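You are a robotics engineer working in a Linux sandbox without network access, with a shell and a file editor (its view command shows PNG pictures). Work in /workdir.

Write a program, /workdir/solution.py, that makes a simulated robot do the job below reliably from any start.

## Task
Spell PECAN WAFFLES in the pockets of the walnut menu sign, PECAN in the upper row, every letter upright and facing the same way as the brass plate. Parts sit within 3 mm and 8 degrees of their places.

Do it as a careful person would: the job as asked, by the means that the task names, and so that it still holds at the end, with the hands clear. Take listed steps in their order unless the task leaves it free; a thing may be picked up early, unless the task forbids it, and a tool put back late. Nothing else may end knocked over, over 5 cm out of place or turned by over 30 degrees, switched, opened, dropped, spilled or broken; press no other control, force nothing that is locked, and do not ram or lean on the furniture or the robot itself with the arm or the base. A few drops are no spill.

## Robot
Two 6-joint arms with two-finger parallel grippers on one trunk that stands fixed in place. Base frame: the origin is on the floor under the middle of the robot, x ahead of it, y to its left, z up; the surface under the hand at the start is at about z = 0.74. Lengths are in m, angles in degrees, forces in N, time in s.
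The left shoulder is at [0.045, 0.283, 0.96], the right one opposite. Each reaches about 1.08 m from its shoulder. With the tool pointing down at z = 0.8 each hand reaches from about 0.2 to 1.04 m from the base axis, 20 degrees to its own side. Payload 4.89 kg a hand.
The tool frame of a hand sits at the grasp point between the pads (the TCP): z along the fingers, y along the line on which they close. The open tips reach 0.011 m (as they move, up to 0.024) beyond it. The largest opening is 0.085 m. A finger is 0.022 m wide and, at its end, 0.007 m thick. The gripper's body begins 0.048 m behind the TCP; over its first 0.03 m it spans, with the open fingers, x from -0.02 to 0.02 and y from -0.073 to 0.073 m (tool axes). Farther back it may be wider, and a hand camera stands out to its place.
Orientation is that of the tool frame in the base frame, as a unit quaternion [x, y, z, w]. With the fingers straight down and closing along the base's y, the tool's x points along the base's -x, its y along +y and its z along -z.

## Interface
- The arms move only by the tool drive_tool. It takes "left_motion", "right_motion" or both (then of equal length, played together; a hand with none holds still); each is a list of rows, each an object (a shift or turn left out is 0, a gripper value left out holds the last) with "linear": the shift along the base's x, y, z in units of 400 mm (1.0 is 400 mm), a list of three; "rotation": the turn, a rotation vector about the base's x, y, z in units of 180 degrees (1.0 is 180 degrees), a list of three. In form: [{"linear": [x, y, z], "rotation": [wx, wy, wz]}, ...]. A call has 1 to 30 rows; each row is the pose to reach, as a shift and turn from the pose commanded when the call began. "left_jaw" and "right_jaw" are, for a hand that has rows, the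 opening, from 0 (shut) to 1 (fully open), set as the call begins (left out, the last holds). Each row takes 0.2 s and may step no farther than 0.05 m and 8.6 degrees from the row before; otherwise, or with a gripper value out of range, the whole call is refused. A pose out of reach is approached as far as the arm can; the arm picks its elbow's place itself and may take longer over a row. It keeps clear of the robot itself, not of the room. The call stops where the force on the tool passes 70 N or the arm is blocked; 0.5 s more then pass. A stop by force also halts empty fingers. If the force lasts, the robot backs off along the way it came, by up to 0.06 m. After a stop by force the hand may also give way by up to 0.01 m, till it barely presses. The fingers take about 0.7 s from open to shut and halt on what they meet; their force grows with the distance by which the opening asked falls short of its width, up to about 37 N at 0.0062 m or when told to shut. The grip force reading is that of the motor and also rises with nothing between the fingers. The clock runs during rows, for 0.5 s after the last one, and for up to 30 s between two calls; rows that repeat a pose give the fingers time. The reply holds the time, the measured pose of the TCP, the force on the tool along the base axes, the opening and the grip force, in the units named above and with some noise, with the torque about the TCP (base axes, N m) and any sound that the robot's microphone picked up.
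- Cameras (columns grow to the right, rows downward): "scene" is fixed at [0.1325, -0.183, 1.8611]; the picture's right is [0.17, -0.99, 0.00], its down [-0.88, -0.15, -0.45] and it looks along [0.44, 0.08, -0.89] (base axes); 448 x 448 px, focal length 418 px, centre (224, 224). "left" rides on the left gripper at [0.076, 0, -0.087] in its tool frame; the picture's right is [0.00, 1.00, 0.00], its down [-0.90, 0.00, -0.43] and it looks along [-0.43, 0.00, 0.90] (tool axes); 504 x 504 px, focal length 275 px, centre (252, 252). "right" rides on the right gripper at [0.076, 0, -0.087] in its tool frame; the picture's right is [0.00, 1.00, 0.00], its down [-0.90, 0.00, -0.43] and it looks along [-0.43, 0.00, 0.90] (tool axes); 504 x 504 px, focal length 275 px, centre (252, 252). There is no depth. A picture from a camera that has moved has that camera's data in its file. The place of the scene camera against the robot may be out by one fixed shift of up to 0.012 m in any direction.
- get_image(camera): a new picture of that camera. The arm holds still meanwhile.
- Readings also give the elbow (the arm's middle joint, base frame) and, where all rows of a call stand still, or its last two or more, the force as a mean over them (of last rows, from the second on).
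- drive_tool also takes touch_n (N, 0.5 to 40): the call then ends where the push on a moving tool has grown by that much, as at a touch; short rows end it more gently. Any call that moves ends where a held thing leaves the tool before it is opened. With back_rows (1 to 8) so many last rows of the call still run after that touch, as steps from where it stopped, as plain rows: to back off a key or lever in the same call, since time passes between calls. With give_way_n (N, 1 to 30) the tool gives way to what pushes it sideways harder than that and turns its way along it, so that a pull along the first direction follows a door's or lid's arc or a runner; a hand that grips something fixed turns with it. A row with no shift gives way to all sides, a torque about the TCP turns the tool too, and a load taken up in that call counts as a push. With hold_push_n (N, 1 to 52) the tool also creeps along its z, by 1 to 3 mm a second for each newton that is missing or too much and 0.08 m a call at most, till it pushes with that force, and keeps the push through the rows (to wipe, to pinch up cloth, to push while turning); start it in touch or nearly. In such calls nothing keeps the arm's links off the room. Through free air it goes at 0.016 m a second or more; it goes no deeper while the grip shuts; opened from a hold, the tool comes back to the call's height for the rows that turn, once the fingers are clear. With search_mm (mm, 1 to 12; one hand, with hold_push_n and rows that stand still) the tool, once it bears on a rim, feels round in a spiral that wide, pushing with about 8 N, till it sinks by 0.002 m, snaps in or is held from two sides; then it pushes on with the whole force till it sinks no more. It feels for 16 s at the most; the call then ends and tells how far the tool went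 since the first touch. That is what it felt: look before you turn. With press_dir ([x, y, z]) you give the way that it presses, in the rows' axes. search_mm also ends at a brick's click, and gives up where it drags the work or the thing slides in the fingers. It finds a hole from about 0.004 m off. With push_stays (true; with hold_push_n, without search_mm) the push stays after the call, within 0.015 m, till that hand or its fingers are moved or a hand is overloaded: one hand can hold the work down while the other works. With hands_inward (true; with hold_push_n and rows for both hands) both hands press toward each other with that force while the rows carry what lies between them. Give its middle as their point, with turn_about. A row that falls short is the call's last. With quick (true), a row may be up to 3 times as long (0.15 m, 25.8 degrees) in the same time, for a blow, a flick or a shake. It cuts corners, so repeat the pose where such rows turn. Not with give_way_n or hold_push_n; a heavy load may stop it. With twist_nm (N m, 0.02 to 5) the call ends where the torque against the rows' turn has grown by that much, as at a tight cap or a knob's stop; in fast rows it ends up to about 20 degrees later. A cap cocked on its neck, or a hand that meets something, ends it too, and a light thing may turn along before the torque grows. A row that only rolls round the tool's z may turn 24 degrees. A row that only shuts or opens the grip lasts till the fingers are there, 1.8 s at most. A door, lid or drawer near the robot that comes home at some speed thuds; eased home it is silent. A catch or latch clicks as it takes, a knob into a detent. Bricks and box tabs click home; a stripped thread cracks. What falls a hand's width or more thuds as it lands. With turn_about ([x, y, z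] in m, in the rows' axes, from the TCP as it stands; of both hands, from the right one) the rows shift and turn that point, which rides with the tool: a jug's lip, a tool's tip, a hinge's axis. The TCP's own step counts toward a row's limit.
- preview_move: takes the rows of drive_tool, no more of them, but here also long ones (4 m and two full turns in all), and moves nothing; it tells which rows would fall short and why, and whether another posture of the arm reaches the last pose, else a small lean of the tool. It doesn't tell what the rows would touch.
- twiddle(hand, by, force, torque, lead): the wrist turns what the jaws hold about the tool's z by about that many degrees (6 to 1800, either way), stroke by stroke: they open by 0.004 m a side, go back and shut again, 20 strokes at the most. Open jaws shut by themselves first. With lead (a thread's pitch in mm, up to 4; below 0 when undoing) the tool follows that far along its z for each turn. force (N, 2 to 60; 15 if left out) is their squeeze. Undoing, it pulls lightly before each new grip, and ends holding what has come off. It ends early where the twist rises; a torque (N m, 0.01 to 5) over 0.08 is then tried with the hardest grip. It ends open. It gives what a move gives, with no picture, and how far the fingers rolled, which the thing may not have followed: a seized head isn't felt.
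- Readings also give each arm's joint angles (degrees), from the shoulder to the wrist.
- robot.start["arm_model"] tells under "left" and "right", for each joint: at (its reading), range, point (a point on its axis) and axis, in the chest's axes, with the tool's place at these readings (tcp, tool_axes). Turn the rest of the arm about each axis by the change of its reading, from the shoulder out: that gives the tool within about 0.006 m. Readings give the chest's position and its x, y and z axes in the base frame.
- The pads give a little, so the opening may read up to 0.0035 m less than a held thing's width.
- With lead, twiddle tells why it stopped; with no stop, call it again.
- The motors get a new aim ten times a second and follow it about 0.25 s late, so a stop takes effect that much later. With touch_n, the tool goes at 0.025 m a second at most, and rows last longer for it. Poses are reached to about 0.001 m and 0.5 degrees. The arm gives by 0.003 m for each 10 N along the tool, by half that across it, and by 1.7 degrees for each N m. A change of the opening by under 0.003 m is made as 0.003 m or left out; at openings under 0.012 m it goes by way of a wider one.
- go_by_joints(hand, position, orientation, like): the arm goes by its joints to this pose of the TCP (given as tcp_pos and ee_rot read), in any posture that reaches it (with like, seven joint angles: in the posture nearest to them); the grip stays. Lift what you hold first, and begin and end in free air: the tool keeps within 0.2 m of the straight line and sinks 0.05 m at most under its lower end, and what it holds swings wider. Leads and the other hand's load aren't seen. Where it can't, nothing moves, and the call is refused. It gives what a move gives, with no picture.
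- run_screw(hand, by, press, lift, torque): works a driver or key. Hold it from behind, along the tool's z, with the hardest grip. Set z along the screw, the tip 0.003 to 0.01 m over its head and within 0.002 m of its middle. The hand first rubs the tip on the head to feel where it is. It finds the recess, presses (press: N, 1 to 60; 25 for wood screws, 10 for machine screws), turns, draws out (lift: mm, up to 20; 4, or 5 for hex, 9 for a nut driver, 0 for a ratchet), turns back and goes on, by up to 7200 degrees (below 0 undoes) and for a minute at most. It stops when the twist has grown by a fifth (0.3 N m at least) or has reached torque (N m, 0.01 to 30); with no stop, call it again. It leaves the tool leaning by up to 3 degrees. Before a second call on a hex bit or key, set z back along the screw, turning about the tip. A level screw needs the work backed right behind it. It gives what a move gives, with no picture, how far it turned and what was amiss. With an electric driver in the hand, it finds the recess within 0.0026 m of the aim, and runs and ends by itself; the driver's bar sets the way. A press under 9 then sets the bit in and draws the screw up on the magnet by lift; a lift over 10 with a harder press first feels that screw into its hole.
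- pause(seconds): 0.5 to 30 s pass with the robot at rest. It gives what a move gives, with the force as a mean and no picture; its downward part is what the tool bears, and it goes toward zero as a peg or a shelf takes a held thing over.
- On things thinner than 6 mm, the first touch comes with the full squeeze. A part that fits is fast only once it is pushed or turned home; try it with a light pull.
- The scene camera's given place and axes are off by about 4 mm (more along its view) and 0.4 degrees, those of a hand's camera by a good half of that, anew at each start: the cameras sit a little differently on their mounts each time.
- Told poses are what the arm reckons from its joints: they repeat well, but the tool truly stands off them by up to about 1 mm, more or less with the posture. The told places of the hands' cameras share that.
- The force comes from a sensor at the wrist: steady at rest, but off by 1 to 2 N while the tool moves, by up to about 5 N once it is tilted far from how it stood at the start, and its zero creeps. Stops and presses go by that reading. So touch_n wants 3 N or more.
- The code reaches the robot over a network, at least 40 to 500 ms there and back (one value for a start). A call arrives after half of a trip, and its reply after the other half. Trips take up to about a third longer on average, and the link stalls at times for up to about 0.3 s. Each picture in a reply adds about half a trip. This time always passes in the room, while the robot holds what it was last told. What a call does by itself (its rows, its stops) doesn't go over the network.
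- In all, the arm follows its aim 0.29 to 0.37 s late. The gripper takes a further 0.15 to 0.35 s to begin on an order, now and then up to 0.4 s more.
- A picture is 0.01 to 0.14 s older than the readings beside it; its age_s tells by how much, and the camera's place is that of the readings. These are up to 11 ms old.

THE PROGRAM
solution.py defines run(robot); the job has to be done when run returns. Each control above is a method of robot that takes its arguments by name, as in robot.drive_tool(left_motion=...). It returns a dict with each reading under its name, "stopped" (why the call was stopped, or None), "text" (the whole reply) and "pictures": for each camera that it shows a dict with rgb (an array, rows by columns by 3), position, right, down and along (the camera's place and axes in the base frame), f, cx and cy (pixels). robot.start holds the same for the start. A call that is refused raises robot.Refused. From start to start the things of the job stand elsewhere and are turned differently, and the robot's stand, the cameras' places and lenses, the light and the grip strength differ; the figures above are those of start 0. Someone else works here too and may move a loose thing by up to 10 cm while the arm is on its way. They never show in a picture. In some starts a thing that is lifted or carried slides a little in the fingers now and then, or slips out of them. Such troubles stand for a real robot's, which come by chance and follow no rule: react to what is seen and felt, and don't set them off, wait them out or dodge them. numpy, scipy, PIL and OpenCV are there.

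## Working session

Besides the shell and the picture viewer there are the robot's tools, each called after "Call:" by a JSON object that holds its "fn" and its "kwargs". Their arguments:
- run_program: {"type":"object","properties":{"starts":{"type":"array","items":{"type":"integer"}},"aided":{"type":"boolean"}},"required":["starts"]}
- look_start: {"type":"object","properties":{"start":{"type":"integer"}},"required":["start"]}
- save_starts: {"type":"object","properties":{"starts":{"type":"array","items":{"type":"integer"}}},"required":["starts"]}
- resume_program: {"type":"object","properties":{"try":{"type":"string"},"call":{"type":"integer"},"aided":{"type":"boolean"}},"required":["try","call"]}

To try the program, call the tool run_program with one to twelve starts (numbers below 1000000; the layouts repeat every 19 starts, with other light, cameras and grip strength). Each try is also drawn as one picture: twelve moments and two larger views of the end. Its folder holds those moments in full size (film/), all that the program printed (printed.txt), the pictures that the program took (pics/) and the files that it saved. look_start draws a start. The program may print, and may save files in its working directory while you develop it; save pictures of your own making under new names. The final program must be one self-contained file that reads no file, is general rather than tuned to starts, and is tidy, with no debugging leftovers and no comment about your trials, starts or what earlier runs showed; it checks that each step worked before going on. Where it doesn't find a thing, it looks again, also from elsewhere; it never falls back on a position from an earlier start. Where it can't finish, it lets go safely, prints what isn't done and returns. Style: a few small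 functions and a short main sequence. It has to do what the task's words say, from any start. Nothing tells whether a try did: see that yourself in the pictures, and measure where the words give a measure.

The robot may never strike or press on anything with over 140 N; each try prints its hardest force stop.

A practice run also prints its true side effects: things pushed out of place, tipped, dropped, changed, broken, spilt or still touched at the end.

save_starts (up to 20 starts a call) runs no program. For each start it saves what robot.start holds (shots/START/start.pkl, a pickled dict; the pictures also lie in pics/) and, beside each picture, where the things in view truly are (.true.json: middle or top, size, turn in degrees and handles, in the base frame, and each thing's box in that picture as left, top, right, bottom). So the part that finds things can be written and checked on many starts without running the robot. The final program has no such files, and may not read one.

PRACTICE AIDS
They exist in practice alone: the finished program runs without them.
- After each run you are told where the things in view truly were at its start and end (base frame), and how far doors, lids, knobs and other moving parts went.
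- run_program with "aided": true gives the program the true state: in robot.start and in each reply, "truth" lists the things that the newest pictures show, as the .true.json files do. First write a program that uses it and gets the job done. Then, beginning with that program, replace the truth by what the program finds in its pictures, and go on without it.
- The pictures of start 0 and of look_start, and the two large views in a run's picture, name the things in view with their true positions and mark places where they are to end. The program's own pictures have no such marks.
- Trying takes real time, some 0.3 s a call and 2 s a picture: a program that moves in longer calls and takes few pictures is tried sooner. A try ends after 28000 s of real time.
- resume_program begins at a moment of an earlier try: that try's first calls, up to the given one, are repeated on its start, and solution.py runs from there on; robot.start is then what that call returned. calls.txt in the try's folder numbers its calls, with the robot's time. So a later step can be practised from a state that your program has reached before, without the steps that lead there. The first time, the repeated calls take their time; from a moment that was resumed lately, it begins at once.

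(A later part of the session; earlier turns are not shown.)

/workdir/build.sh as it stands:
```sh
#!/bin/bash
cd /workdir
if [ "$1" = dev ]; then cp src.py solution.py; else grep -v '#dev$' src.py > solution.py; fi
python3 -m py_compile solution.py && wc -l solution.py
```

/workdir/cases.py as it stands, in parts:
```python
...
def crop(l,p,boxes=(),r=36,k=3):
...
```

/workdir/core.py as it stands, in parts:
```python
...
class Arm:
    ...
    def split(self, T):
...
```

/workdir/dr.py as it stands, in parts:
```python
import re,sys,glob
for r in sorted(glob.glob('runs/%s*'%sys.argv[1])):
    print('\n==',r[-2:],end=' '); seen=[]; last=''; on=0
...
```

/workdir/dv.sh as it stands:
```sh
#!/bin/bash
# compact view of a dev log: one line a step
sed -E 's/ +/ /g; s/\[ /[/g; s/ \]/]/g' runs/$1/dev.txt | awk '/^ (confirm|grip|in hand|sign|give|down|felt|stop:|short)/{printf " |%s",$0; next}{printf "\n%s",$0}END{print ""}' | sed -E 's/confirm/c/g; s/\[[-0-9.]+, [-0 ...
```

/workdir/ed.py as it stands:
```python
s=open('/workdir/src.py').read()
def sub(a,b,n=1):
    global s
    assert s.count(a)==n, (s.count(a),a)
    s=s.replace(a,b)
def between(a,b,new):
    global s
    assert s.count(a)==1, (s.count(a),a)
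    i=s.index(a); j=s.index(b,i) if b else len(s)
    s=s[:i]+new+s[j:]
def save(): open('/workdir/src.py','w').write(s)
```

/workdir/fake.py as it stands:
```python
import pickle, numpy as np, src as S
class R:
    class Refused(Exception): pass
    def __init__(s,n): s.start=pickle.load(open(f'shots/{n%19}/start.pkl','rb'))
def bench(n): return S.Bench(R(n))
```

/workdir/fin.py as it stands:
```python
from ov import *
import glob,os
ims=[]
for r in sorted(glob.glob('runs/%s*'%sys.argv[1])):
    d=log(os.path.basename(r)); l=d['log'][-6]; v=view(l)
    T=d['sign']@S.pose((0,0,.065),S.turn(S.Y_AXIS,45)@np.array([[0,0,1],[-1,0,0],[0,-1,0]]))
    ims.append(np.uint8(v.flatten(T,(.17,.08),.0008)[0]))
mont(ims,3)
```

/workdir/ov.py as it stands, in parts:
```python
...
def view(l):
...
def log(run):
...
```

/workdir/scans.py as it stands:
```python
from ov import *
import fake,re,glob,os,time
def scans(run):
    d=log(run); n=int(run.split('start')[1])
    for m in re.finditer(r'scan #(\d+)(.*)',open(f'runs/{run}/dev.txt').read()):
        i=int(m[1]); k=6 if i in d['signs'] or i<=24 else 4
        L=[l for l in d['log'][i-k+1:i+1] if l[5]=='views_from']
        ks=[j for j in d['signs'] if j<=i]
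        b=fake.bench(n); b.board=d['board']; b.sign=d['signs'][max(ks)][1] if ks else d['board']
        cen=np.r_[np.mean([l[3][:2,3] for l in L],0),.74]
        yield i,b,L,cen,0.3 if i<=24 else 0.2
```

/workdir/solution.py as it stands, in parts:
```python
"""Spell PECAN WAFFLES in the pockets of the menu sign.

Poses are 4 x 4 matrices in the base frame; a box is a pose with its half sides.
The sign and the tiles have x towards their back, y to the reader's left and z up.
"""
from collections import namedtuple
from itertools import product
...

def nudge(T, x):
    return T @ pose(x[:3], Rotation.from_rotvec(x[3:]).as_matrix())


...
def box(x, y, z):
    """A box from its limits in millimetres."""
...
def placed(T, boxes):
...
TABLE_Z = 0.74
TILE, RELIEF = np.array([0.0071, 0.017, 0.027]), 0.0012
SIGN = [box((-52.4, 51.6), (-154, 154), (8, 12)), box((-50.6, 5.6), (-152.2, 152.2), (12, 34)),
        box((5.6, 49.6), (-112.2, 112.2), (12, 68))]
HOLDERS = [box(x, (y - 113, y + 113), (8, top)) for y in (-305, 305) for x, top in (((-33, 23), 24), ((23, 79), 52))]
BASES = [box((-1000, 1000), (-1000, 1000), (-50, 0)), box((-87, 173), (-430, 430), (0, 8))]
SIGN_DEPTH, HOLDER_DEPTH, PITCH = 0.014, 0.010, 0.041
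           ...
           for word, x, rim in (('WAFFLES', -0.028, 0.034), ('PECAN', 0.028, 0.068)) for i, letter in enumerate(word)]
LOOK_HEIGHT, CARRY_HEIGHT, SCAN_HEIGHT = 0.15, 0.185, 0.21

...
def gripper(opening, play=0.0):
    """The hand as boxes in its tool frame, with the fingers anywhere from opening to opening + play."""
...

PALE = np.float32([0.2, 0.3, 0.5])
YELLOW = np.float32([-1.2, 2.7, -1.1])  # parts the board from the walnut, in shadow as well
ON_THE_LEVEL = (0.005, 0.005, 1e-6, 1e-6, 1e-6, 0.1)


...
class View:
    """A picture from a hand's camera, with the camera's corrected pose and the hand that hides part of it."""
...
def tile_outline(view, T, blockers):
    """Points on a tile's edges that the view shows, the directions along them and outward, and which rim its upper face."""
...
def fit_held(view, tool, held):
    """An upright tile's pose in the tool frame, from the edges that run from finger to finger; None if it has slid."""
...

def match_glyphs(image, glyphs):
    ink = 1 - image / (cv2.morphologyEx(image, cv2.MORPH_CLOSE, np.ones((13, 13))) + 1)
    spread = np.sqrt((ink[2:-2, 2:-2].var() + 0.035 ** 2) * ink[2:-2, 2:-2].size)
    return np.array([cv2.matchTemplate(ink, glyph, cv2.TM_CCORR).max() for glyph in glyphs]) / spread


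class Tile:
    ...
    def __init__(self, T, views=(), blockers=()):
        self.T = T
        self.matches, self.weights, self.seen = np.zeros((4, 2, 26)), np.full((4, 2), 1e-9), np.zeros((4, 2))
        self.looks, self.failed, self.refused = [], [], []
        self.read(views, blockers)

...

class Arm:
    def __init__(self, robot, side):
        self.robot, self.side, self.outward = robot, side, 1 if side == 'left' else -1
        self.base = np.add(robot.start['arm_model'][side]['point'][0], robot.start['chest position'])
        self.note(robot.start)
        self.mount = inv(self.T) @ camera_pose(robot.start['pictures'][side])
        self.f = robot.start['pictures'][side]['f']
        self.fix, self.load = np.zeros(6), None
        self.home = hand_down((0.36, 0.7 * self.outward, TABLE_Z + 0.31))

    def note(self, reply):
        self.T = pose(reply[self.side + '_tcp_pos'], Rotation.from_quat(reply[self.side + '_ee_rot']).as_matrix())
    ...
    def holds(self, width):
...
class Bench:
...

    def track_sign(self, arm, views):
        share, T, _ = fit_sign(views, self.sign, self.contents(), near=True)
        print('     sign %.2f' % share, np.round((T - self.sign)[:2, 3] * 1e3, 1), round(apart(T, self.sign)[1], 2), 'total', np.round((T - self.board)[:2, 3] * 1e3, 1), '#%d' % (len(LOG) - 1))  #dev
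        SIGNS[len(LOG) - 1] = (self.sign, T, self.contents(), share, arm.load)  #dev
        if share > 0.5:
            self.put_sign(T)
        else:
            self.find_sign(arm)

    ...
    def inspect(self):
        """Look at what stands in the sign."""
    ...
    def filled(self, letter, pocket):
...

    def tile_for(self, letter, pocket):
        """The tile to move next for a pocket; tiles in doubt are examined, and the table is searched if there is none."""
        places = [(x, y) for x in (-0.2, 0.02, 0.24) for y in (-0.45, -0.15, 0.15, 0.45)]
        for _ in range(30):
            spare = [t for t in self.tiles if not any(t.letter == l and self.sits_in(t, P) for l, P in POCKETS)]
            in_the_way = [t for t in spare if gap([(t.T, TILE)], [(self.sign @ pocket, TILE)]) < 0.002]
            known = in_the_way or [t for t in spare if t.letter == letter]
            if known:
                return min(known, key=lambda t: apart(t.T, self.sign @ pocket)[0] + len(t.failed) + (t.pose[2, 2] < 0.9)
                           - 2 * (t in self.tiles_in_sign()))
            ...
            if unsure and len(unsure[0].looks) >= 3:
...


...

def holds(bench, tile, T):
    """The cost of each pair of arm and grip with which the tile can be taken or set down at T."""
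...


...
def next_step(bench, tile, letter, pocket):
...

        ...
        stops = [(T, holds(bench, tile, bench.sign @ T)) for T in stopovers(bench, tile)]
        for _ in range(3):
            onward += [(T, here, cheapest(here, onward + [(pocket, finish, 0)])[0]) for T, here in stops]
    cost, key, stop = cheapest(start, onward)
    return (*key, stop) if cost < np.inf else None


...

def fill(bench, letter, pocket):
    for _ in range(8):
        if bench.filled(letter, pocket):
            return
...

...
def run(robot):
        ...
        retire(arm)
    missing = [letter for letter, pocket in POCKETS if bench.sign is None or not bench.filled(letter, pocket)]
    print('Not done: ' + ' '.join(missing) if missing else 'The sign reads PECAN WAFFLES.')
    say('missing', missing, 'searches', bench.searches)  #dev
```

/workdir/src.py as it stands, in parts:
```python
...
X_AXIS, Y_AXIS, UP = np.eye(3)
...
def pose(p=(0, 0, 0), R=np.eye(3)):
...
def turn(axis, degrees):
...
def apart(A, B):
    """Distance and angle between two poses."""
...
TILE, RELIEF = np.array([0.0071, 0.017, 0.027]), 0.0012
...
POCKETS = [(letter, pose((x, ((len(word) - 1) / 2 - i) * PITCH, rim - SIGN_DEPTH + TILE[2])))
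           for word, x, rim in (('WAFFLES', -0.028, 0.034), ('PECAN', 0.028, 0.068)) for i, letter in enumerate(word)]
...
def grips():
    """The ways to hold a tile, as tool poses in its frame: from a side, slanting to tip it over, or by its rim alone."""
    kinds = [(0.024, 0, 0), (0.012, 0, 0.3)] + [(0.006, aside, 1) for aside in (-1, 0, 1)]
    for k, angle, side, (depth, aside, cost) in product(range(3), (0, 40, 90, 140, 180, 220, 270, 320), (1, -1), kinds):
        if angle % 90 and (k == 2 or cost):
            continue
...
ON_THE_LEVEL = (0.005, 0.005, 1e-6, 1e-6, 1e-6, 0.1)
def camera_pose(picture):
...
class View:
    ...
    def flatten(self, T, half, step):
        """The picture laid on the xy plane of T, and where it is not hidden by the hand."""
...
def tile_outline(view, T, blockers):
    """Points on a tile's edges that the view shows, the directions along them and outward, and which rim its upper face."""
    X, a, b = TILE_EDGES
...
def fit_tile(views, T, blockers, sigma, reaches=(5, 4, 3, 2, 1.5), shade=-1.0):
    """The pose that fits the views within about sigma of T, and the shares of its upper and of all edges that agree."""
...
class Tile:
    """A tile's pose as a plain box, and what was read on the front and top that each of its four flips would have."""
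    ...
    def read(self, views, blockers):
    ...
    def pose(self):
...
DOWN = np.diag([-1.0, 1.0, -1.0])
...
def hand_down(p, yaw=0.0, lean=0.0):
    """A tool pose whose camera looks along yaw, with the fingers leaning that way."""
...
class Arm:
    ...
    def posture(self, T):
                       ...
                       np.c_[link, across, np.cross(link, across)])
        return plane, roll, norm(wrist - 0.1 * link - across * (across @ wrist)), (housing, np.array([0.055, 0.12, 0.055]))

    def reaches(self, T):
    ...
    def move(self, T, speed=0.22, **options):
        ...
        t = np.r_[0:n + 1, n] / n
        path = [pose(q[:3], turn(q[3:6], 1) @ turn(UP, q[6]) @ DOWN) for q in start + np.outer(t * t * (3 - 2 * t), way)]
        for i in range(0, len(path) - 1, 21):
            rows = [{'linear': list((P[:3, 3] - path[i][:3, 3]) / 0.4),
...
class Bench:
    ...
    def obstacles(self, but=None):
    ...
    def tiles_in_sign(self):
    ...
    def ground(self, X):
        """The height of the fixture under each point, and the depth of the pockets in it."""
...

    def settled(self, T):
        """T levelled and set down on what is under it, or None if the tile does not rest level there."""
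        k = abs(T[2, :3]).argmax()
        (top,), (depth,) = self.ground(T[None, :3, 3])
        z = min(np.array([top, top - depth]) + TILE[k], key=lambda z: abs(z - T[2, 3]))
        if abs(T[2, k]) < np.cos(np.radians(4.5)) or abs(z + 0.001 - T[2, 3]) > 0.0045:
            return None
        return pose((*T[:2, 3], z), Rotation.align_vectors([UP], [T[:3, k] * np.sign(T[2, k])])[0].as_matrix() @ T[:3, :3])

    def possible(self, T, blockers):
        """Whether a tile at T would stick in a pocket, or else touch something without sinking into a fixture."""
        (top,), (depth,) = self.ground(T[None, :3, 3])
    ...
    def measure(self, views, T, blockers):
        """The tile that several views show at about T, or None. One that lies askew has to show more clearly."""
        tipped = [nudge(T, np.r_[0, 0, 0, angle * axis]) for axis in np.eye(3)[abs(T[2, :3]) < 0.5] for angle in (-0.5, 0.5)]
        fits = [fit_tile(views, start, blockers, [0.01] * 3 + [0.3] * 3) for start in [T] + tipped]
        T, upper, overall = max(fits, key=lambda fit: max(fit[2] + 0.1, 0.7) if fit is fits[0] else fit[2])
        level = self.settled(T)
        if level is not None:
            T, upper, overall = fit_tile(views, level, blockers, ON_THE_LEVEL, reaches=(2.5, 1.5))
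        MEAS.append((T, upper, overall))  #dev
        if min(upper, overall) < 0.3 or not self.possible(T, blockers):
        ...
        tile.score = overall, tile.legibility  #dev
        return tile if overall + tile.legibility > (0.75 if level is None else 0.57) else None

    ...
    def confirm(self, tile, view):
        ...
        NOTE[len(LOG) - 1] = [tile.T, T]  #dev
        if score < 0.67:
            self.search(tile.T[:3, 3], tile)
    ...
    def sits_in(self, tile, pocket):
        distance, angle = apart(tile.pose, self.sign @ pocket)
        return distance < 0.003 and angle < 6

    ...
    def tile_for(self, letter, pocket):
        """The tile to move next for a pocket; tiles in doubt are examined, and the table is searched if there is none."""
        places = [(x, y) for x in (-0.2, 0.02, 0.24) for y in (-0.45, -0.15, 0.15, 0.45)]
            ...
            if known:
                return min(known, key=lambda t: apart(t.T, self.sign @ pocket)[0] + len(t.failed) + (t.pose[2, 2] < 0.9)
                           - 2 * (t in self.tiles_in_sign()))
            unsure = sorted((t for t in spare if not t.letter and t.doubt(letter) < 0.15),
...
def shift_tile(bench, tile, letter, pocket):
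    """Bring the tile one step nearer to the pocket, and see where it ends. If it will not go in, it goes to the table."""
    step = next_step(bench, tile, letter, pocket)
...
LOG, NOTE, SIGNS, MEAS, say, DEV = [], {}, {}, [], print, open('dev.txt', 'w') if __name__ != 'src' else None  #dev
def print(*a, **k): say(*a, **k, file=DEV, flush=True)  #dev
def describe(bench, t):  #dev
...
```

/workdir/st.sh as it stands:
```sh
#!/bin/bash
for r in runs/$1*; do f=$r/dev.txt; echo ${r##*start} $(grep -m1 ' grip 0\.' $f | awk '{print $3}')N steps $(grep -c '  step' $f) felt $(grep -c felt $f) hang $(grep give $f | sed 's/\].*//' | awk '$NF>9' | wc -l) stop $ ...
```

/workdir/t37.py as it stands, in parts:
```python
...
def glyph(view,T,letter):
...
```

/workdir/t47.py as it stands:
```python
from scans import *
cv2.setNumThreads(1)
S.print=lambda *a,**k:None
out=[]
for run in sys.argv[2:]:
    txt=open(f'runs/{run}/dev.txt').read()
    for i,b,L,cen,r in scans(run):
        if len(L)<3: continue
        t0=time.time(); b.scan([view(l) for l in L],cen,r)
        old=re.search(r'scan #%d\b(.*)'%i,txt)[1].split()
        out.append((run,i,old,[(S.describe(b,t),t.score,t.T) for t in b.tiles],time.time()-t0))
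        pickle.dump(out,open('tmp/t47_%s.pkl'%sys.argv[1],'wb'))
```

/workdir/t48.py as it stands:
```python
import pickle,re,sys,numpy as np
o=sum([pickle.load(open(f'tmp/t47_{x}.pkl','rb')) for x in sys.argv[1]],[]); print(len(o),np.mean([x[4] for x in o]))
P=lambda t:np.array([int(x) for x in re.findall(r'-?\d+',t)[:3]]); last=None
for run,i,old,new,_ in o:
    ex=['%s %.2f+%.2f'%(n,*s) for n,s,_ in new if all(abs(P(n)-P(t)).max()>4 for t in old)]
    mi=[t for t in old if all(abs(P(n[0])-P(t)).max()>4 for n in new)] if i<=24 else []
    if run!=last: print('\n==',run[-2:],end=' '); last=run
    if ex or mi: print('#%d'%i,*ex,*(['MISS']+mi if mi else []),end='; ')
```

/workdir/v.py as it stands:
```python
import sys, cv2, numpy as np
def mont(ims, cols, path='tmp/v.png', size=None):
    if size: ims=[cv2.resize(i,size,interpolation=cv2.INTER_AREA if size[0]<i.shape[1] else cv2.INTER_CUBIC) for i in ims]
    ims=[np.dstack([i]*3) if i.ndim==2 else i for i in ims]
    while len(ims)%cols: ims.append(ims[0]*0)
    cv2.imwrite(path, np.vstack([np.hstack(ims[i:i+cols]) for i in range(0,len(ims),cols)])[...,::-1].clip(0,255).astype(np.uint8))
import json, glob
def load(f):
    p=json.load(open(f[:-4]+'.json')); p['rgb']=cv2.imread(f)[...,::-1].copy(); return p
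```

```bash
cd /workdir && cp src.py src_v4.py && ./build.sh; ./st.sh 020; python3 dr.py 020 | cut -c1-420; python3 fin.py 020
```

```text
980 solution.py
41 21.1N steps 20 felt 0 hang 0 stop 0 short 0 refused 0 drop 6 lost 6 gone 0 nostep 0 find 1 notouch 0 conf
44 21.8N steps 23 felt 0 hang 0 stop 1 short 0 refused 1 drop 5 lost 6 gone 0 nostep 0 find 1 notouch 0 conf
45 36.1N steps 30 felt 0 hang 1 stop 0 short 0 refused 0 drop 11 lost 11 gone 1 nostep 0 find 1 notouch 0 conf 0.69#135 0.70#137 0.61#138 0.72#143 0.73#144
48 25.3N steps 24 felt 0 hang 0 stop 0 short 0 refused 0 drop 7 lost 7 gone 0 nostep 0 find 1 notouch 0 conf 0.73#123
50 23.3N steps 36 felt 0 hang 0 stop 3 short 0 refused 0 drop 8 lost 11 gone 0 nostep 0 find 1 notouch 0 conf 0.71#129 0.73#184
52 27.0N steps 16 felt 0 hang 1 stop 0 short 0 refused 0 drop 0 lost 0 gone 0 nostep 0 find 1 notouch 0 conf 0.68#86 0.64#87

== 41 
  DROP W [ 33 -235 184]; s; examined A_(9,482,7); s#47 A_(11,485,7); s#55 W(33,-236,79); W; 
  DROP W [-27 123 184]; s#61 W>(-29,129,48,tilt24); W>(-29,129,48,tilt24)r47; 
  DROP W [-31 145 184]; s#67 w<(-77,120,25); examined W<(-77,120,25); W<(-77,120,25)l126; 
  DROP W [-147 30 184]; s#74 W=(-182,7,7); W=(-182,7,7)r94; 
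  DROP W [-188 1 185]; s#80 w_(-262,138,7); examined W_(-263,139,7); W_(-263,139,7)r95; W; A; F; L; E; 
  DROP E [ 16 130 184]; s#110 E(16,130,39); S; P; C; A_(10,485,7)l95; A; N; s; 
== 44 
  DROP A [-34 137 185]; s#34 a_(-160,115,7); A; F; 
  DROP F [ 29 159 185]; s#44 F(30,161,38,tilt13); F(30,161,38,tilt13)l0; 
  DROP F [-18 64 184]; s#50 a_(-97,-31,14,tilt13); F; examined A_(-158,118,7); examined a_(-99,-30,14,tilt13); examined F_(-96,-31,14,tilt13); F_(-96,-31,14,tilt13)r60; F_(-171,-100,7)r95; stop:; s#66 A_(-159,120,7) a_(-173,-100,7); examined a_(-172,-103,7); examined F_(-172,-100,7); F_(-172,-100,7)r95; F; 
  DROP F [-138 -80 185]; s#77 F(-139,-80,27); L; E; refused 4; S; P; C; A_(-159,119,7)l95; A; 
  DROP A [-169 1 184]; s#118 a_(-124,-92,7); examined A_(-124,-93,7); A_(-124,-93,7)r95; A; N; s; 
== 45 
  DROP W [-15 41 184]; s#30 W=(-133,90,7); W=(-133,90,7)l94; 
  DROP W [-175 31 184]; s#36 W=(-123,119,7); W=(-123,119,7)r94; W; A; F; 
  DROP F [ 35 174 184]; s#53 F(36,174,35); 
  DROP F [ 23 148 184]; s#59 f>(8,171,25); examined f>(8,170,25); examined F>(7,171,25); F>(7,171,25)l132; 
  DROP F [-114 53 184]; s#71 W(-26,123,49,tilt5) a_(-100,17,13,tilt15); examined A_(-70,459,7); examined F_(-100,16,13,tilt15); F_(-100,16,13,tilt15)l95; F; L; 
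  DROP L [ -56 -100 184]; gone R(58,-221,69) [0.54 0.53]; s#86 lv(-145,-98,27); examined lv(-144,-97,27); examined Lv(-146,-98,27); Lv(-146,-98,27)r23; 
  DROP L [-154 -91 184]; s#94 L=(-289,12,7); L=(-289,12,7)l65; L=(-170,-1,7)l94; L; E; 
  DROP E [ 4 72 184]; s; S; P; s#126 N(-107,-419,27); s; s#134 l_(-214,56,7); examined l_(-217,57,7); examined E_(-213,56,7); E_(-213,56,7)l95; s#142 E_(-214,57,7); E_(-214,57,7)l95; 
  DROP E [-235 59 184]; s#148 a<(-222,109,17); examined E<(-223,109,17); E<(-223,109,17)l46; E; C; A_(-68,458,7)l95; 
  DROP A [-64 482 184]; s#166 A=(-78,450,13,tilt9); A=(-78,450,13,tilt9)l59; 
  DROP A [-111 338 184]; s#172 a_(-212,336,7); examined A_(-211,334,7); A_(-211,334,7)l95; A; N; s; 
== 48 
  DROP C [-13 221 185]; s; C; examined A_(-18,460,7); A_(-18,460,7)l95; 
  DROP A [-76 301 185]; s#77 A=(-115,339,7); A=(-115,339,7)l96; A=(-171,0,7)l94; 
  DROP A [-177 14 185]; s#86 a_(-225,32,7); examined A_(-224,30,7); A_(-224,30,7)l95; A; 
  DROP A [-169 1 185]; s#96 a_(-167,-49,7); examined A_(-168,-48,7); A_(-168,-48,7)r95; A; N; 
  DROP N [ -65 -228 185]; s#110 Nv(-70,-129,35); Nv(-70,-129,35)r71; 
  DROP N [-102 -114 185]; s#116 N=(-101,-207,11,tilt16); N=(-101,-207,11,tilt16)r96; 
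  DROP N [-105 -206 185]; s#122 a_(-96,-209,13,tilt22); examined a_(-96,-208,13,tilt22); examined N_(-95,-209,13,tilt22); N_(-95,-209,13,tilt22)r116; N_(-170,0,7)l95; N; s; 
== 50 
  DROP F [ 54 213 186]; s#38 F>(39,250,69); F; stop:; s#44 F=(149,339,15); F>(39,250,69)r12; F>(-170,-1,17)r47; 
  DROP F [-169 -24 185]; s#53 f>(-170,-2,17); F=(149,339,15)l65; F=(-170,199,7)l94; F; 
  DROP F [-119 142 186]; s#65 f_(-168,138,7); examined P(-100,-436,27); examined f>(-171,-3,17); examined F>(-170,-1,17); F>(-170,-1,17)r47; F; 
  DROP F [-28 -0 185]; s#77 W(-26,123,49,tilt4) f>(-28,34,49,tilt25); f>(-28,34,49,tilt25)r22; examined F>(-170,1,17); F>(-170,1,17)r47; 
  DROP F [-171 23 186]; s#87 F=(-235,18,7); F=(-235,18,7)r65; F=(-170,0,7)r94; F; L; E; S; P; C; A; examined f_(-171,137,7); examined F_(-167,138,7); examined a_(-122,-369,7); examined N_(-119,-366,7); N_(-119,-366,7)r60; stop:; s#138 F_(-169,139,7) a_(-166,6,7); examined a_(-166,3,7); examined N_(-166,8,7); N_(-166,8,7)r95; 
  DROP N [-169 -16 185]; s#146 a_(-180,-11,7); examined a_(-179,-10,7); examined N_(-182,-13,7); N_(-182,-13,7)r95; N; 
  DROP N [-46 -51 185]; s#157 n_(-154,-18,7); examined n_(-153,-21,7); examined N_(-154,-16,7); N_(-154,-16,7)r95; 
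  DROP N [-151 -41 185]; s#165 a_(-143,-47,7); examined a_(-141,-45,7); examined N_(-143,-49,7); N_(-143,-49,7)r89; N_(-171,0,7)r95; N; s; F_(-168,140,7)r95; stop:; s#189 F=(-133,74,7); F=(-133,74,7)r65; F=(-171,0,7)r94; F; s; 
== 52 
```

View /workdir/tmp/v.png

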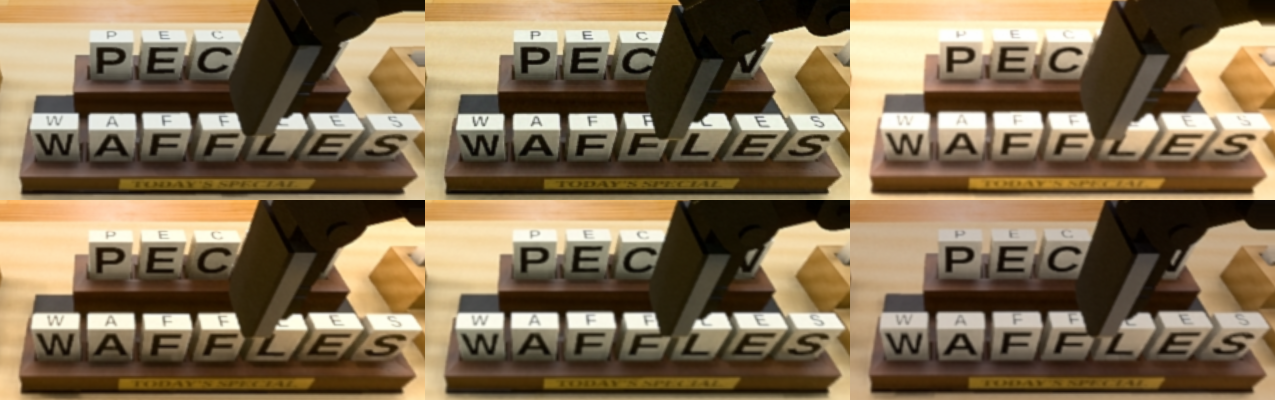

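```bash
cd /workdir && export OMP_NUM_THREADS=1 OPENBLAS_NUM_THREADS=1 && cat > t51.py <<'E'
from scans import *
from cases import crop
ims=[]
for run,I,fill in (('020_start45',71,3),('020_start50',77,2)):
    for i,b,L,cen,r in scans(run):
        if i!=I: continue
        vs=[view(l) for l in L]; b.tiles=[S.Tile(b.sign@P) for l,P in S.POCKETS[:fill]]; t=b.tiles[0]
        for sg,re_ in (([.01]*3+[.3]*3,(5,4,3,2,1.5)),([.01]*3+[.3]*3,(4,3,2,1.5)),([.01]*3+[.05,.05,.3],(4,3,2,1.5)),(S.ON_THE_LEVEL,(4,3,2,1.5))):
            T,u,o=S.fit_tile(vs,t.T,b.obstacles(t),sg,re_); print(run,S.describe(b,S.Tile(T)),round(u,2),round(o,2))
            if len(re_)==5: T1=T
        ims+=[crop(l,t.T[:3,3],[(t.T,S.TILE),(T1,S.TILE)],r=40,k=3) for l in L]
for run,I in (('020_start52',(86,87)),('020_start45',(137,138))):
    d=log(run)
    for i in I: ims.append(crop(d['log'][i],d['note'][i][1][:3,3],[(d['note'][i][1],S.TILE)] if i%2 else [],r=60,k=2))
mont(ims,4)
E
python3 t51.py; ./dv.sh 020_start52 | grep -A3 '#86' | cut -c1-250
```

```text
020_start45 a(-26,123,49,tilt5) 0.97 0.85
020_start45 a(-26,123,49,tilt6) 0.97 0.86
020_start45 a(-26,123,49,tilt4) 0.97 0.86
020_start45 a(-28,123,47) 0.86 0.78
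020_start50 a(-26,123,49,tilt4) 0.98 0.84
020_start50 a(-26,123,49,tilt5) 0.98 0.83
020_start50 a(-26,123,48,tilt4) 0.98 0.84
020_start50 a(-28,123,47) 0.93 0.8
 step P(30,82,83,tilt6) left grip 0 .015 lean 6 pocket t 652.8 | c .68 [-0.2 0.6] 4.1 #86 | c .64 [0. 0.3] 0.7 #87
scan #91 B(-12,277,41) W(-28,123,47) A(-28,82,47) F(-28,40,47) F(-28,0,47) L(-29,-41,47) E(-28,-82,47) S(-28,-123,47) P(28,82,81) E(28,40,81) C(28,-1,81) A(29,-41,81) N(28,-82,81) | sign .74 [0.2 -0.] .05 total [0.2 0.1] #97
scan #97 R(58,-221,69) W(-28,123,47) A(-28,83,47) F(-28,41,47) F(-28,0,47) L(-29,-40,47) E(-28,-82,47) S(-28,-122,47) P(30,82,83,tilt6) E(28,41,81) C(28,0,81) A(28,-40,81) N(28,-82,81)
 step P(30,82,83,tilt6) right grip 5 .015 lean 7 pocket t 815.3 | c .89 [0.5 -0.4] 1.1 #98 | c .89 [-0.3 -0.1] 0.6 #99 | grip .0152 26.9 [-0.5 1.4 0.2] | ih 1.00/0.93 [-0.8 0. 1.4] #100 | sign 1.00 [1.4 1.6] .46 total [1.6 1.7] #100 | give [-0.4 -1.1
```

View /workdir/tmp/v.png

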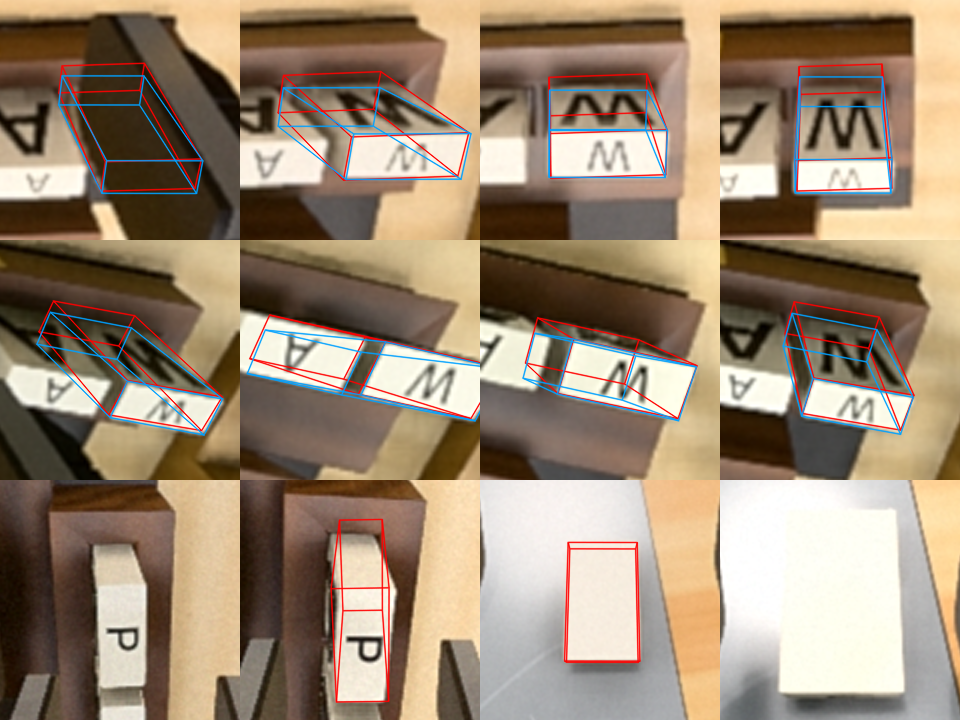

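```bash
cd /workdir && export OMP_NUM_THREADS=1 OPENBLAS_NUM_THREADS=1 && python3 - <<'E'
from ed import *
between("    def settled(self, T):","    def possible(",'''    def settled(self, T):
        """T levelled about its upper face and set down on what is under it, or None if it is far from that."""
        k = abs(T[2, :3]).argmax()
        up = T[:3, k] * np.sign(T[2, k])
        (top,), (depth,) = self.ground(T[None, :3, 3])
        z = min(np.array([top, top - depth]) + TILE[k], key=lambda z: abs(z - T[2, 3]))
        if up[2] < np.cos(np.radians(12)) or abs(z + 0.001 - T[2, 3]) > 0.0045:
            return None
        return pose((*(T[:3, 3] + TILE[k] * up)[:2], z), Rotation.align_vectors([UP], [up])[0].as_matrix() @ T[:3, :3])

''')
between("        level = self.settled(T)\n","        MEAS.append",'''        level, needed = self.settled(T), 0.75
        if level is not None and (fit := fit_tile(views, level, blockers, ON_THE_LEVEL, (2.5, 1.5)))[2] > overall - 0.17:
            (T, upper, overall), needed = fit, 0.57
''')
sub("(0.75 if level is None else 0.57)","needed")
sub("if score < 0.67:","if score < 0.67 - 0.04 * min(len(tile.failed), 3):")
save()
E
python3 - <<'E'
s=open('/workdir/t48.py').read()
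s=s.replace("if all(abs(P(n)-P(t)).max()>4 for t in old)]","if all(abs(P(n)-P(t)).max()>3 or ('tilt' in t)!=('tilt' in n) for t in old)]")
open('/workdir/t48.py','w').write(s)
E
nohup python3 t47.py c $(cd runs; ls -d 016* 020*) > tmp/c.out 2>&1 &
python3 t47.py d $(cd runs; ls -d 017*) 018_start41 018_start45 018_start48 018_start52; wait; python3 t48.py cd | tr '\n' ' '
```

```text
Still running in the background as job /tmp/bash_jobs.1000/93195176722d (pid 4672).
```

```bash
cat /tmp/bash_jobs.1000/93195176722d/stdout /tmp/bash_jobs.1000/93195176722d/stderr /workdir/tmp/c.out
```

```text
234 7.961339275042216  == 39  == 40  == 42 #92 A(-27,81,48,tilt2) 0.87+0.30;  == 43  == 46  == 47  == 49  == 53  == 41 #30 W(33,-235,79) 0.84+0.26; #47 B(-18,279,47) 0.77+0.18;  == 44  == 45 #71 W(-28,123,47) 0.78+0.24; #142 S(-26,-123,47) 0.79+0.17; #148 A(-40,85,61) 0.59+0.19 f(-40,39,61) 0.49+0.09;  == 48 #77 B(-13,277,41) 0.79+0.31;  == 50 #77 W(-28,123,47) 0.74+0.22; #87 W(-27,122,47) 0.90+0.18; #138 W(-27,123,47) 0.79+0.19; #146 W(-27,122,47) 0.77+0.18; #157 W(-28,123,47) 0.64+0.12; #165 l_(-169,138,11) 0.94+0.00 w(-27,122,47) 0.85+0.03; #183 a_(-170,138,12,tilt4) 0.97+0.00;  == 52 #85 E(-27,-82,49,tilt2) 0.81+0.28 S(-27,-122,49,tilt3) 0.82+0.28 F(-27,0,50,tilt3) 0.81+0.18 P(28,82,81) 0.62+0.33; #97 S(-27,-122,49,tilt3) 0.82+0.27 P(28,82,81) 0.64+0.33;  == 41  == 43  == 44  == 45  == 48  == 50  == 51  == 52  == 54  == 55  == 56  == 57  == 41 #80 f(-37,34,61) 0.53+0.05; #113 a_(-69,71,30,tilt35) 0.93+0.00; #125 a_(-69,71,31,tilt37) 0.99+0.00; #140 a_(-69,71,30,tilt35) 0.97+0.00;  == 45 #60 S<(-29,-129,47,tilt25) 0.89+0.22; #65 o(-23,-336,51) 0.59+0.18; #69 O(-13,-333,41) 0.85+0.21 S<(-29,-128,47,tilt17) 0.75+0.14; #73 B(-18,274,46) 0.65+0.14; #166 S<(-29,-130,48,tilt25) 0.89+0.16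;  == 48 #85 N_(-18,-102,80,tilt28) 0.87+0.14; #93 O(-13,-333,41) 0.85+0.15; #109 N_(-18,-102,81,tilt28) 0.88+0.14; #139 N_(-18,-102,82,tilt28) 0.81+0.14;  == 52 #101 a_(-51,356,26,tilt20) 0.86+0.00; #167 O(-12,-333,46) 0.79+0.21; 
```

```bash
cd /workdir && export OMP_NUM_THREADS=1 OPENBLAS_NUM_THREADS=1 && python3 - <<'E'
from ed import *
between("        level, needed = self.settled(T), 0.75\n","        MEAS.append",'''        level, needed = self.settled(T), 0.75
        if level is not None:
            fit = fit_tile(views, level, blockers, ON_THE_LEVEL, reaches=(2.5, 1.5))
            if fit[2] > overall - 0.4 + 0.025 * apart(T, level)[1]:
                (T, upper, overall), needed = fit, 0.57
''')
sub("distance < 0.003 and angle < 6","distance < 0.004 and angle < 7")
save()
E
nohup python3 t47.py c 020_start52 020_start50 020_start48 016_start42 > tmp/c.out 2>&1 &
python3 t47.py d 020_start45 020_start44 018_start41; wait; python3 t48.py cd | tr '\n' ' '
```

```text
83 7.613329344485179  == 52 #85 P(28,82,81) 0.62+0.33; #97 P(28,82,81) 0.64+0.33;  == 50 #77 W(-28,123,47) 0.74+0.22; #87 W(-27,122,47) 0.90+0.18; #138 W(-27,123,47) 0.79+0.19; #146 W(-27,122,47) 0.77+0.18; #157 W(-28,123,47) 0.64+0.12; #165 w(-27,122,47) 0.85+0.03; #183 a_(-170,138,12,tilt4) 0.97+0.00;  == 48 #77 B(-13,277,41) 0.79+0.31;  == 42  == 45 #71 W(-28,123,47) 0.78+0.24; #142 S(-26,-123,47) 0.79+0.17; #148 A(-40,85,61) 0.59+0.19 f(-40,39,61) 0.49+0.09;  == 44  == 41 #80 f(-37,34,61) 0.53+0.05; #113 a_(-69,71,30,tilt35) 0.93+0.00; #125 a_(-69,71,31,tilt37) 0.99+0.00; #140 a_(-69,71,30,tilt35) 0.97+0.00; 
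```

```bash
cd /workdir && export OMP_NUM_THREADS=1 OPENBLAS_NUM_THREADS=1 && python3 - <<'E'
from ed import *
sub('''"""Spell PECAN WAFFLES in the pockets of the menu sign.

''','''"""Spell PECAN WAFFLES in the pockets of the menu sign.

The hands' cameras measure the sign, then find and read the tiles. A tile that does not stand upright is set down on
the table and gripped anew until it does. Each tile goes into its pocket by feel, and the sign is read back at the end.

''')
sub('''TILE, RELIEF = np.array([0.0071, 0.017, 0.027]), 0.0012
''','''TILE = np.array([0.0071, 0.017, 0.027])  # half sides
RELIEF = 0.0012  # how far the letter stands out from a tile's front
''')
sub("box((5.6, 49.6), (-112.2, 112.2), (12, 68))]","box((5.6, 49.6), (-112.2, 112.2), (12, 68))]  # foot, lower row and upper row")
sub("(-430, 430), (0, 8))]","(-430, 430), (0, 8))]  # table and board")
sub("SCAN_HEIGHT = 0.15, 0.185, 0.21","SCAN_HEIGHT = 0.15, 0.185, 0.21  # of the TCP over the table")
sub("PALE = np.float32([0.2, 0.3, 0.5])","PALE = np.float32([0.2, 0.3, 0.5])  # parts the tiles from the wood")
sub("1e-6, 1e-6, 1e-6, 0.1)\n","1e-6, 1e-6, 1e-6, 0.1)  # lets a fit shift and turn a tile, but not lift or tip it\n")
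sub('''def nudge(T, x):
''','''def nudge(T, x):
    """T changed by a shift and a rotation vector in its own frame."""
''')
sub('''def match_glyphs(image, glyphs):
''','''def match_glyphs(image, glyphs):
    """How well the dark strokes in the image correlate with each glyph."""
''')
sub('''class Arm:
''','''class Arm:
    """One arm: its tool's pose T, the fix for its camera's mount and its load, the held tile in the tool frame."""

''')
sub('''    def track_sign(self, arm, views):
''','''    def track_sign(self, arm, views):
        """Follow a small shift of the sign; if it is not where it stood, seek it anew."""
''')
sub('''def fill(bench, letter, pocket):
''','''def fill(bench, letter, pocket):
    """Move tiles until the letter is seen upright in the pocket."""
''')
sub('''        self.looks, self.failed, self.refused = [], [], []
''','''        self.looks = []  # where it was examined from
        self.failed = []  # the grips that did not take it
        self.refused = []  # where it would not go down
''')
sub("def holds(bench, tile, T):","def grip_costs(bench, tile, T):")
import ed; ed.s=ed.s.replace(" holds(bench, tile"," grip_costs(bench, tile")
sub("for _ in range(3):\n            for letter, pocket in POCKETS:\n                fill(bench, letter, pocket)\n            bench.inspect()\n            if all(bench.filled(letter, pocket) for letter, pocket in POCKETS):",
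    "for _ in range(3):\n            for letter, pocket in POCKETS:\n                fill(bench, letter, pocket)\n            bench.inspect()\n            if not bench.missing():")
sub('''    missing = [letter for letter, pocket in POCKETS if bench.sign is None or not bench.filled(letter, pocket)]
    print('Not done: ' + ' '.join(missing) if missing''','''    missing = bench.missing()
    print('Not in place: ' + ' '.join(missing) if missing''')
sub('''    def tile_for(self, letter, pocket):''','''    def missing(self):
        return [letter for letter, pocket in POCKETS if not self.filled(letter, pocket)]

    def tile_for(self, letter, pocket):''')
save()
E
./build.sh; python3 -m pyflakes solution.py 2>&1 | head; awk 'length>120{print FILENAME": "FNR": "length}' solution.py; grep -nE 'print|dev|LOG|DROP|MEAS|score =|open\(' solution.py; tail -42 solution.py
python3 - <<'E'
from ov import *
S.print=lambda *a,**k:None
d=log('020_start52'); l=d['log'][100]
for i,g in enumerate(S.GRIPS):
    if g.T[2,2]<-.99 and g.cost<1:
        v=S.View(l[1],l[2],S.placed(l[3],S.gripper(g.width))); rim=S.tile_outline(v,l[3]@inv(g.T),[])
        print(i,g.width,(abs(rim[1]@inv(g.T)[1,:3])>.9).sum(),S.fit_held(v,l[3],inv(g.T)) is not None,end='; ')
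E
cat runs/020*/dev.txt | grep 'pocket t' | awk '{print $5}' | sort -n | uniq -c | tr '\n' ' '
```

```text
998 solution.py
python3.13: No module named pyflakes
solution.py: 163: 121
solution.py: 347: 124
solution.py: 506: 123
solution.py: 531: 121
solution.py: 697: 125
solution.py: 804: 122
solution.py: 934: 122
124:    """A printed face of a tile, which reading needs so many pixels a metre for, with the alphabet as it looks there."""
337:                score = cv2.warpAffine(0.6 * sides.min(0) + 0.1 * sides.sum(0), M, (n, n), flags=cv2.WARP_INVERSE_MAP)
994:        print('Stopped:', trouble)
998:    print('Not in place: ' + ' '.join(missing) if missing else 'The sign reads PECAN WAFFLES.')
    view = arm.look()
    if target is pocket:
        bench.track_sign(arm, [view])
    bench.confirm(tile, view)


def fill(bench, letter, pocket):
    """Move tiles until the letter is seen upright in the pocket."""
    for _ in range(8):
        if bench.filled(letter, pocket):
            return
        tile = bench.tile_for(letter, pocket)
        if tile is None:
            return
        shift_tile(bench, tile, letter, pocket)


def retire(arm):
    """Lower any tile that is still in the hand until it bears, let go of it, and get clear."""
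    if arm.load is not None:
        arm.touch_down(TABLE_Z)
        arm.jaw(arm.width + 0.009)
    arm.travel(arm.home)


def run(robot):
    bench = Bench(robot)
    try:
        bench.get_bearings()
        bench.survey()
        for _ in range(3):
            for letter, pocket in POCKETS:
                fill(bench, letter, pocket)
            bench.inspect()
            if not bench.missing():
                break
    except (Stuck, robot.Refused) as trouble:
        print('Stopped:', trouble)
    for arm in bench.arms:
        retire(arm)
    missing = bench.missing()
    print('Not in place: ' + ' '.join(missing) if missing else 'The sign reads PECAN WAFFLES.')
0 0.0154 15 True; 1 0.0154 15 False; 5 0.0154 15 True; 6 0.0154 15 False; 48 0.034 39 False; 49 0.034 39 False; 53 0.034 39 False; 54 0.034 39 False;      45 0      44 5       6 48 
```

```bash
cd /workdir && python3 - <<'E'
from ed import *
sub('''    for k, angle, side, (depth, aside, cost) in product(range(3), (0, 40, 90, 140, 180, 220, 270, 320), (1, -1), kinds):
''','''    angles = (0, 40, 90, 140, 180, 220, 270, 320)
    for k, angle, side, (depth, aside, cost) in product(range(3), angles, (1, -1), kinds):
''')
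sub("as tool poses in its frame: from a side, slanting to tip it over, or by its rim alone.","as tool poses in its frame: from a side, slanting to tip it over, or by its rim.")
sub("Points on a tile's edges that the view shows, the directions along them and outward, and which rim its upper face.","Points on a tile's visible edges, the directions along them and outward, and which border its upper face.")
sub('''        return plane, roll, norm(wrist - 0.1 * link - across * (across @ wrist)), (housing, np.array([0.055, 0.12, 0.055]))
''','''        stretch = norm(wrist - 0.1 * link - across * (across @ wrist))
        return plane, roll, stretch, (housing, np.array([0.055, 0.12, 0.055]))
''')
sub('''        path = [pose(q[:3], turn(q[3:6], 1) @ turn(UP, q[6]) @ DOWN) for q in start + np.outer(t * t * (3 - 2 * t), way)]
''','''        eased = start + np.outer(t * t * (3 - 2 * t), way)
        path = [pose(q[:3], turn(q[3:6], 1) @ turn(UP, q[6]) @ DOWN) for q in eased]
''')
sub("[nudge(T, np.r_[0, 0, 0, angle * axis]) for axis in np.eye(3)[abs(T[2, :3]) < 0.5] for angle in (-0.5, 0.5)]","[nudge(T, np.r_[0, 0, 0, a * axis]) for axis in np.eye(3)[abs(T[2, :3]) < 0.5] for a in (-0.5, 0.5)]")
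sub('''                return min(known, key=lambda t: apart(t.T, self.sign @ pocket)[0] + len(t.failed) + (t.pose[2, 2] < 0.9)
                           - 2 * (t in self.tiles_in_sign()))''','''                return min(known, key=lambda t: apart(t.T, self.sign @ pocket)[0] + len(t.failed)
                           + (t.pose[2, 2] < 0.9) - 2 * (t in self.tiles_in_sign()))''')
sub("The tile to move next for a pocket; tiles in doubt are examined, and the table is searched if there is none.","The tile to move next for a pocket. If none is known, examine those in doubt and search the table.")
sub("Bring the tile one step nearer to the pocket, and see where it ends. If it will not go in, it goes to the table.","Bring the tile a step nearer to the pocket and see where it ends. If it will not go in, it goes to the table.")
sub("A printed face of a tile, which reading needs so many pixels a metre for, with the alphabet as it looks there.","A lettered face of a tile, the pixels a metre that reading it needs, and the alphabet as it looks there.")
save()
E
./build.sh; awk 'length>120{print FNR": "length}' solution.py; grep -n 'holds(bench\|grip_costs' solution.py | cut -c1-110
python3 - <<'E'
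import ast,collections,builtins
t=ast.parse(open('/workdir/solution.py').read())
load=collections.Counter(); store=set()
for n in ast.walk(t):
    if isinstance(n,ast.Name): (load.update([n.id]) if isinstance(n.ctx,ast.Load) else store.add(n.id))
    elif isinstance(n,ast.Attribute): (load.update([n.attr]) if isinstance(n.ctx,ast.Load) else store.add(n.attr))
    elif isinstance(n,(ast.FunctionDef,ast.ClassDef)): store.add(n.name)
    elif isinstance(n,ast.arg): store.add(n.arg)
    elif isinstance(n,ast.alias): store.add(n.asname or n.name)
print('unused',[s for s in store if not load[s]]); print('undefined',{n.id for n in ast.walk(t) if isinstance(n,ast.Name) and n.id not in store and not hasattr(builtins,n.id)})
E
cat > fin2.py <<'E'
from ov import *
import glob,os,re
ims=[]
for r in sorted(glob.glob('runs/%s*'%sys.argv[1])):
    fs=sorted(glob.glob(r+'/pics/*.png'),key=lambda f:int(os.path.basename(f).split('_')[0])); two=[]
    for f,y in ((fs[-6],.09),(fs[-1],-.09)):
        j=load(f); 
        if not ims and not two and len(sys.argv)>2: print({k:v for k,v in j.items() if k!='rgb'})
        two.append(j)
    cam=S.camera_pose(two[0]); mount=S.pose((.076,0,-.087),S.Rotation.from_matrix(np.array([[0,1,0],[-.9,0,-.43],[-.43,0,.9]]).T).as_matrix())
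    sign=cam@inv(mount)@inv(S.hand_down((-.12,.09,.21)))
    T=sign@S.pose((0,0,.065),S.turn(S.Y_AXIS,45)@np.array([[0,0,1],[-1,0,0],[0,-1,0]]))
    a,b=[np.uint8(S.View(j,np.zeros(6),[S.box((0,1),(0,1),(0,1))]).flatten(T,(.17,.08),.0008)[0]) for j in two]
    a[:,212:]=b[:,212:]; cv2.putText(a,r.split('start')[1],(4,18),0,.6,(255,0,0),2); ims.append(a)
mont(ims,3)
E
python3 fin2.py 019 v; head -c 600 runs/019_start58/calls.txt; cp src.py src_v5.py
```

```text
1001 solution.py
831:def grip_costs(bench, tile, T):
860:    start = {key: cost + 1.2 * tile.failed.count(key) for key, cost in grip_costs(bench, tile, tile.pose).
861:    finish = {(arm, i): cost for (arm, i), cost in grip_costs(bench, tile, bench.sign @ pocket).items()
865:        stops = [(T, grip_costs(bench, tile, bench.sign @ T)) for T in stopovers(bench, tile)]
953:        spare = [T for T in stopovers(bench, tile) if (arm, i) in grip_costs(bench, tile, bench.sign @ T)]
unused ['_', 'run', '__init__']
undefined {'trouble'}
{'position': [0.5048, 0.0391, 1.0365], 'right': [-0.043, 0.9991, -0.0025], 'down': [0.903, 0.0399, 0.4278], 'along': [0.4275, 0.0161, -0.9039], 'f': 275.2, 'cx': 252.0, 'cy': 252.0, 'age_s': 0.022}
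1 4.2 s drive_tool
2 6.4 s drive_tool
3 6.7 s get_image
4 11.4 s drive_tool
5 11.6 s get_image
6 13.8 s drive_tool
7 14.0 s get_image
8 19.1 s drive_tool
9 20.4 s drive_tool
10 20.6 s get_image
11 22.9 s drive_tool
12 23.1 s get_image
13 28.3 s drive_tool
14 30.1 s drive_tool
15 30.3 s get_image
16 32.5 s drive_tool
17 32.7 s get_image
18 37.9 s drive_tool
19 40.0 s drive_tool
20 45.9 s drive_tool
21 49.4 s drive_tool
22 49.6 s get_image
23 51.8 s drive_tool
24 52.0 s get_image
25 57.2 s drive_tool
26 58.4 s drive_tool
27 58.6 s get_image
28 61.0 s drive_tool
29 61.2 s get_image
30 66.3 s driv
```

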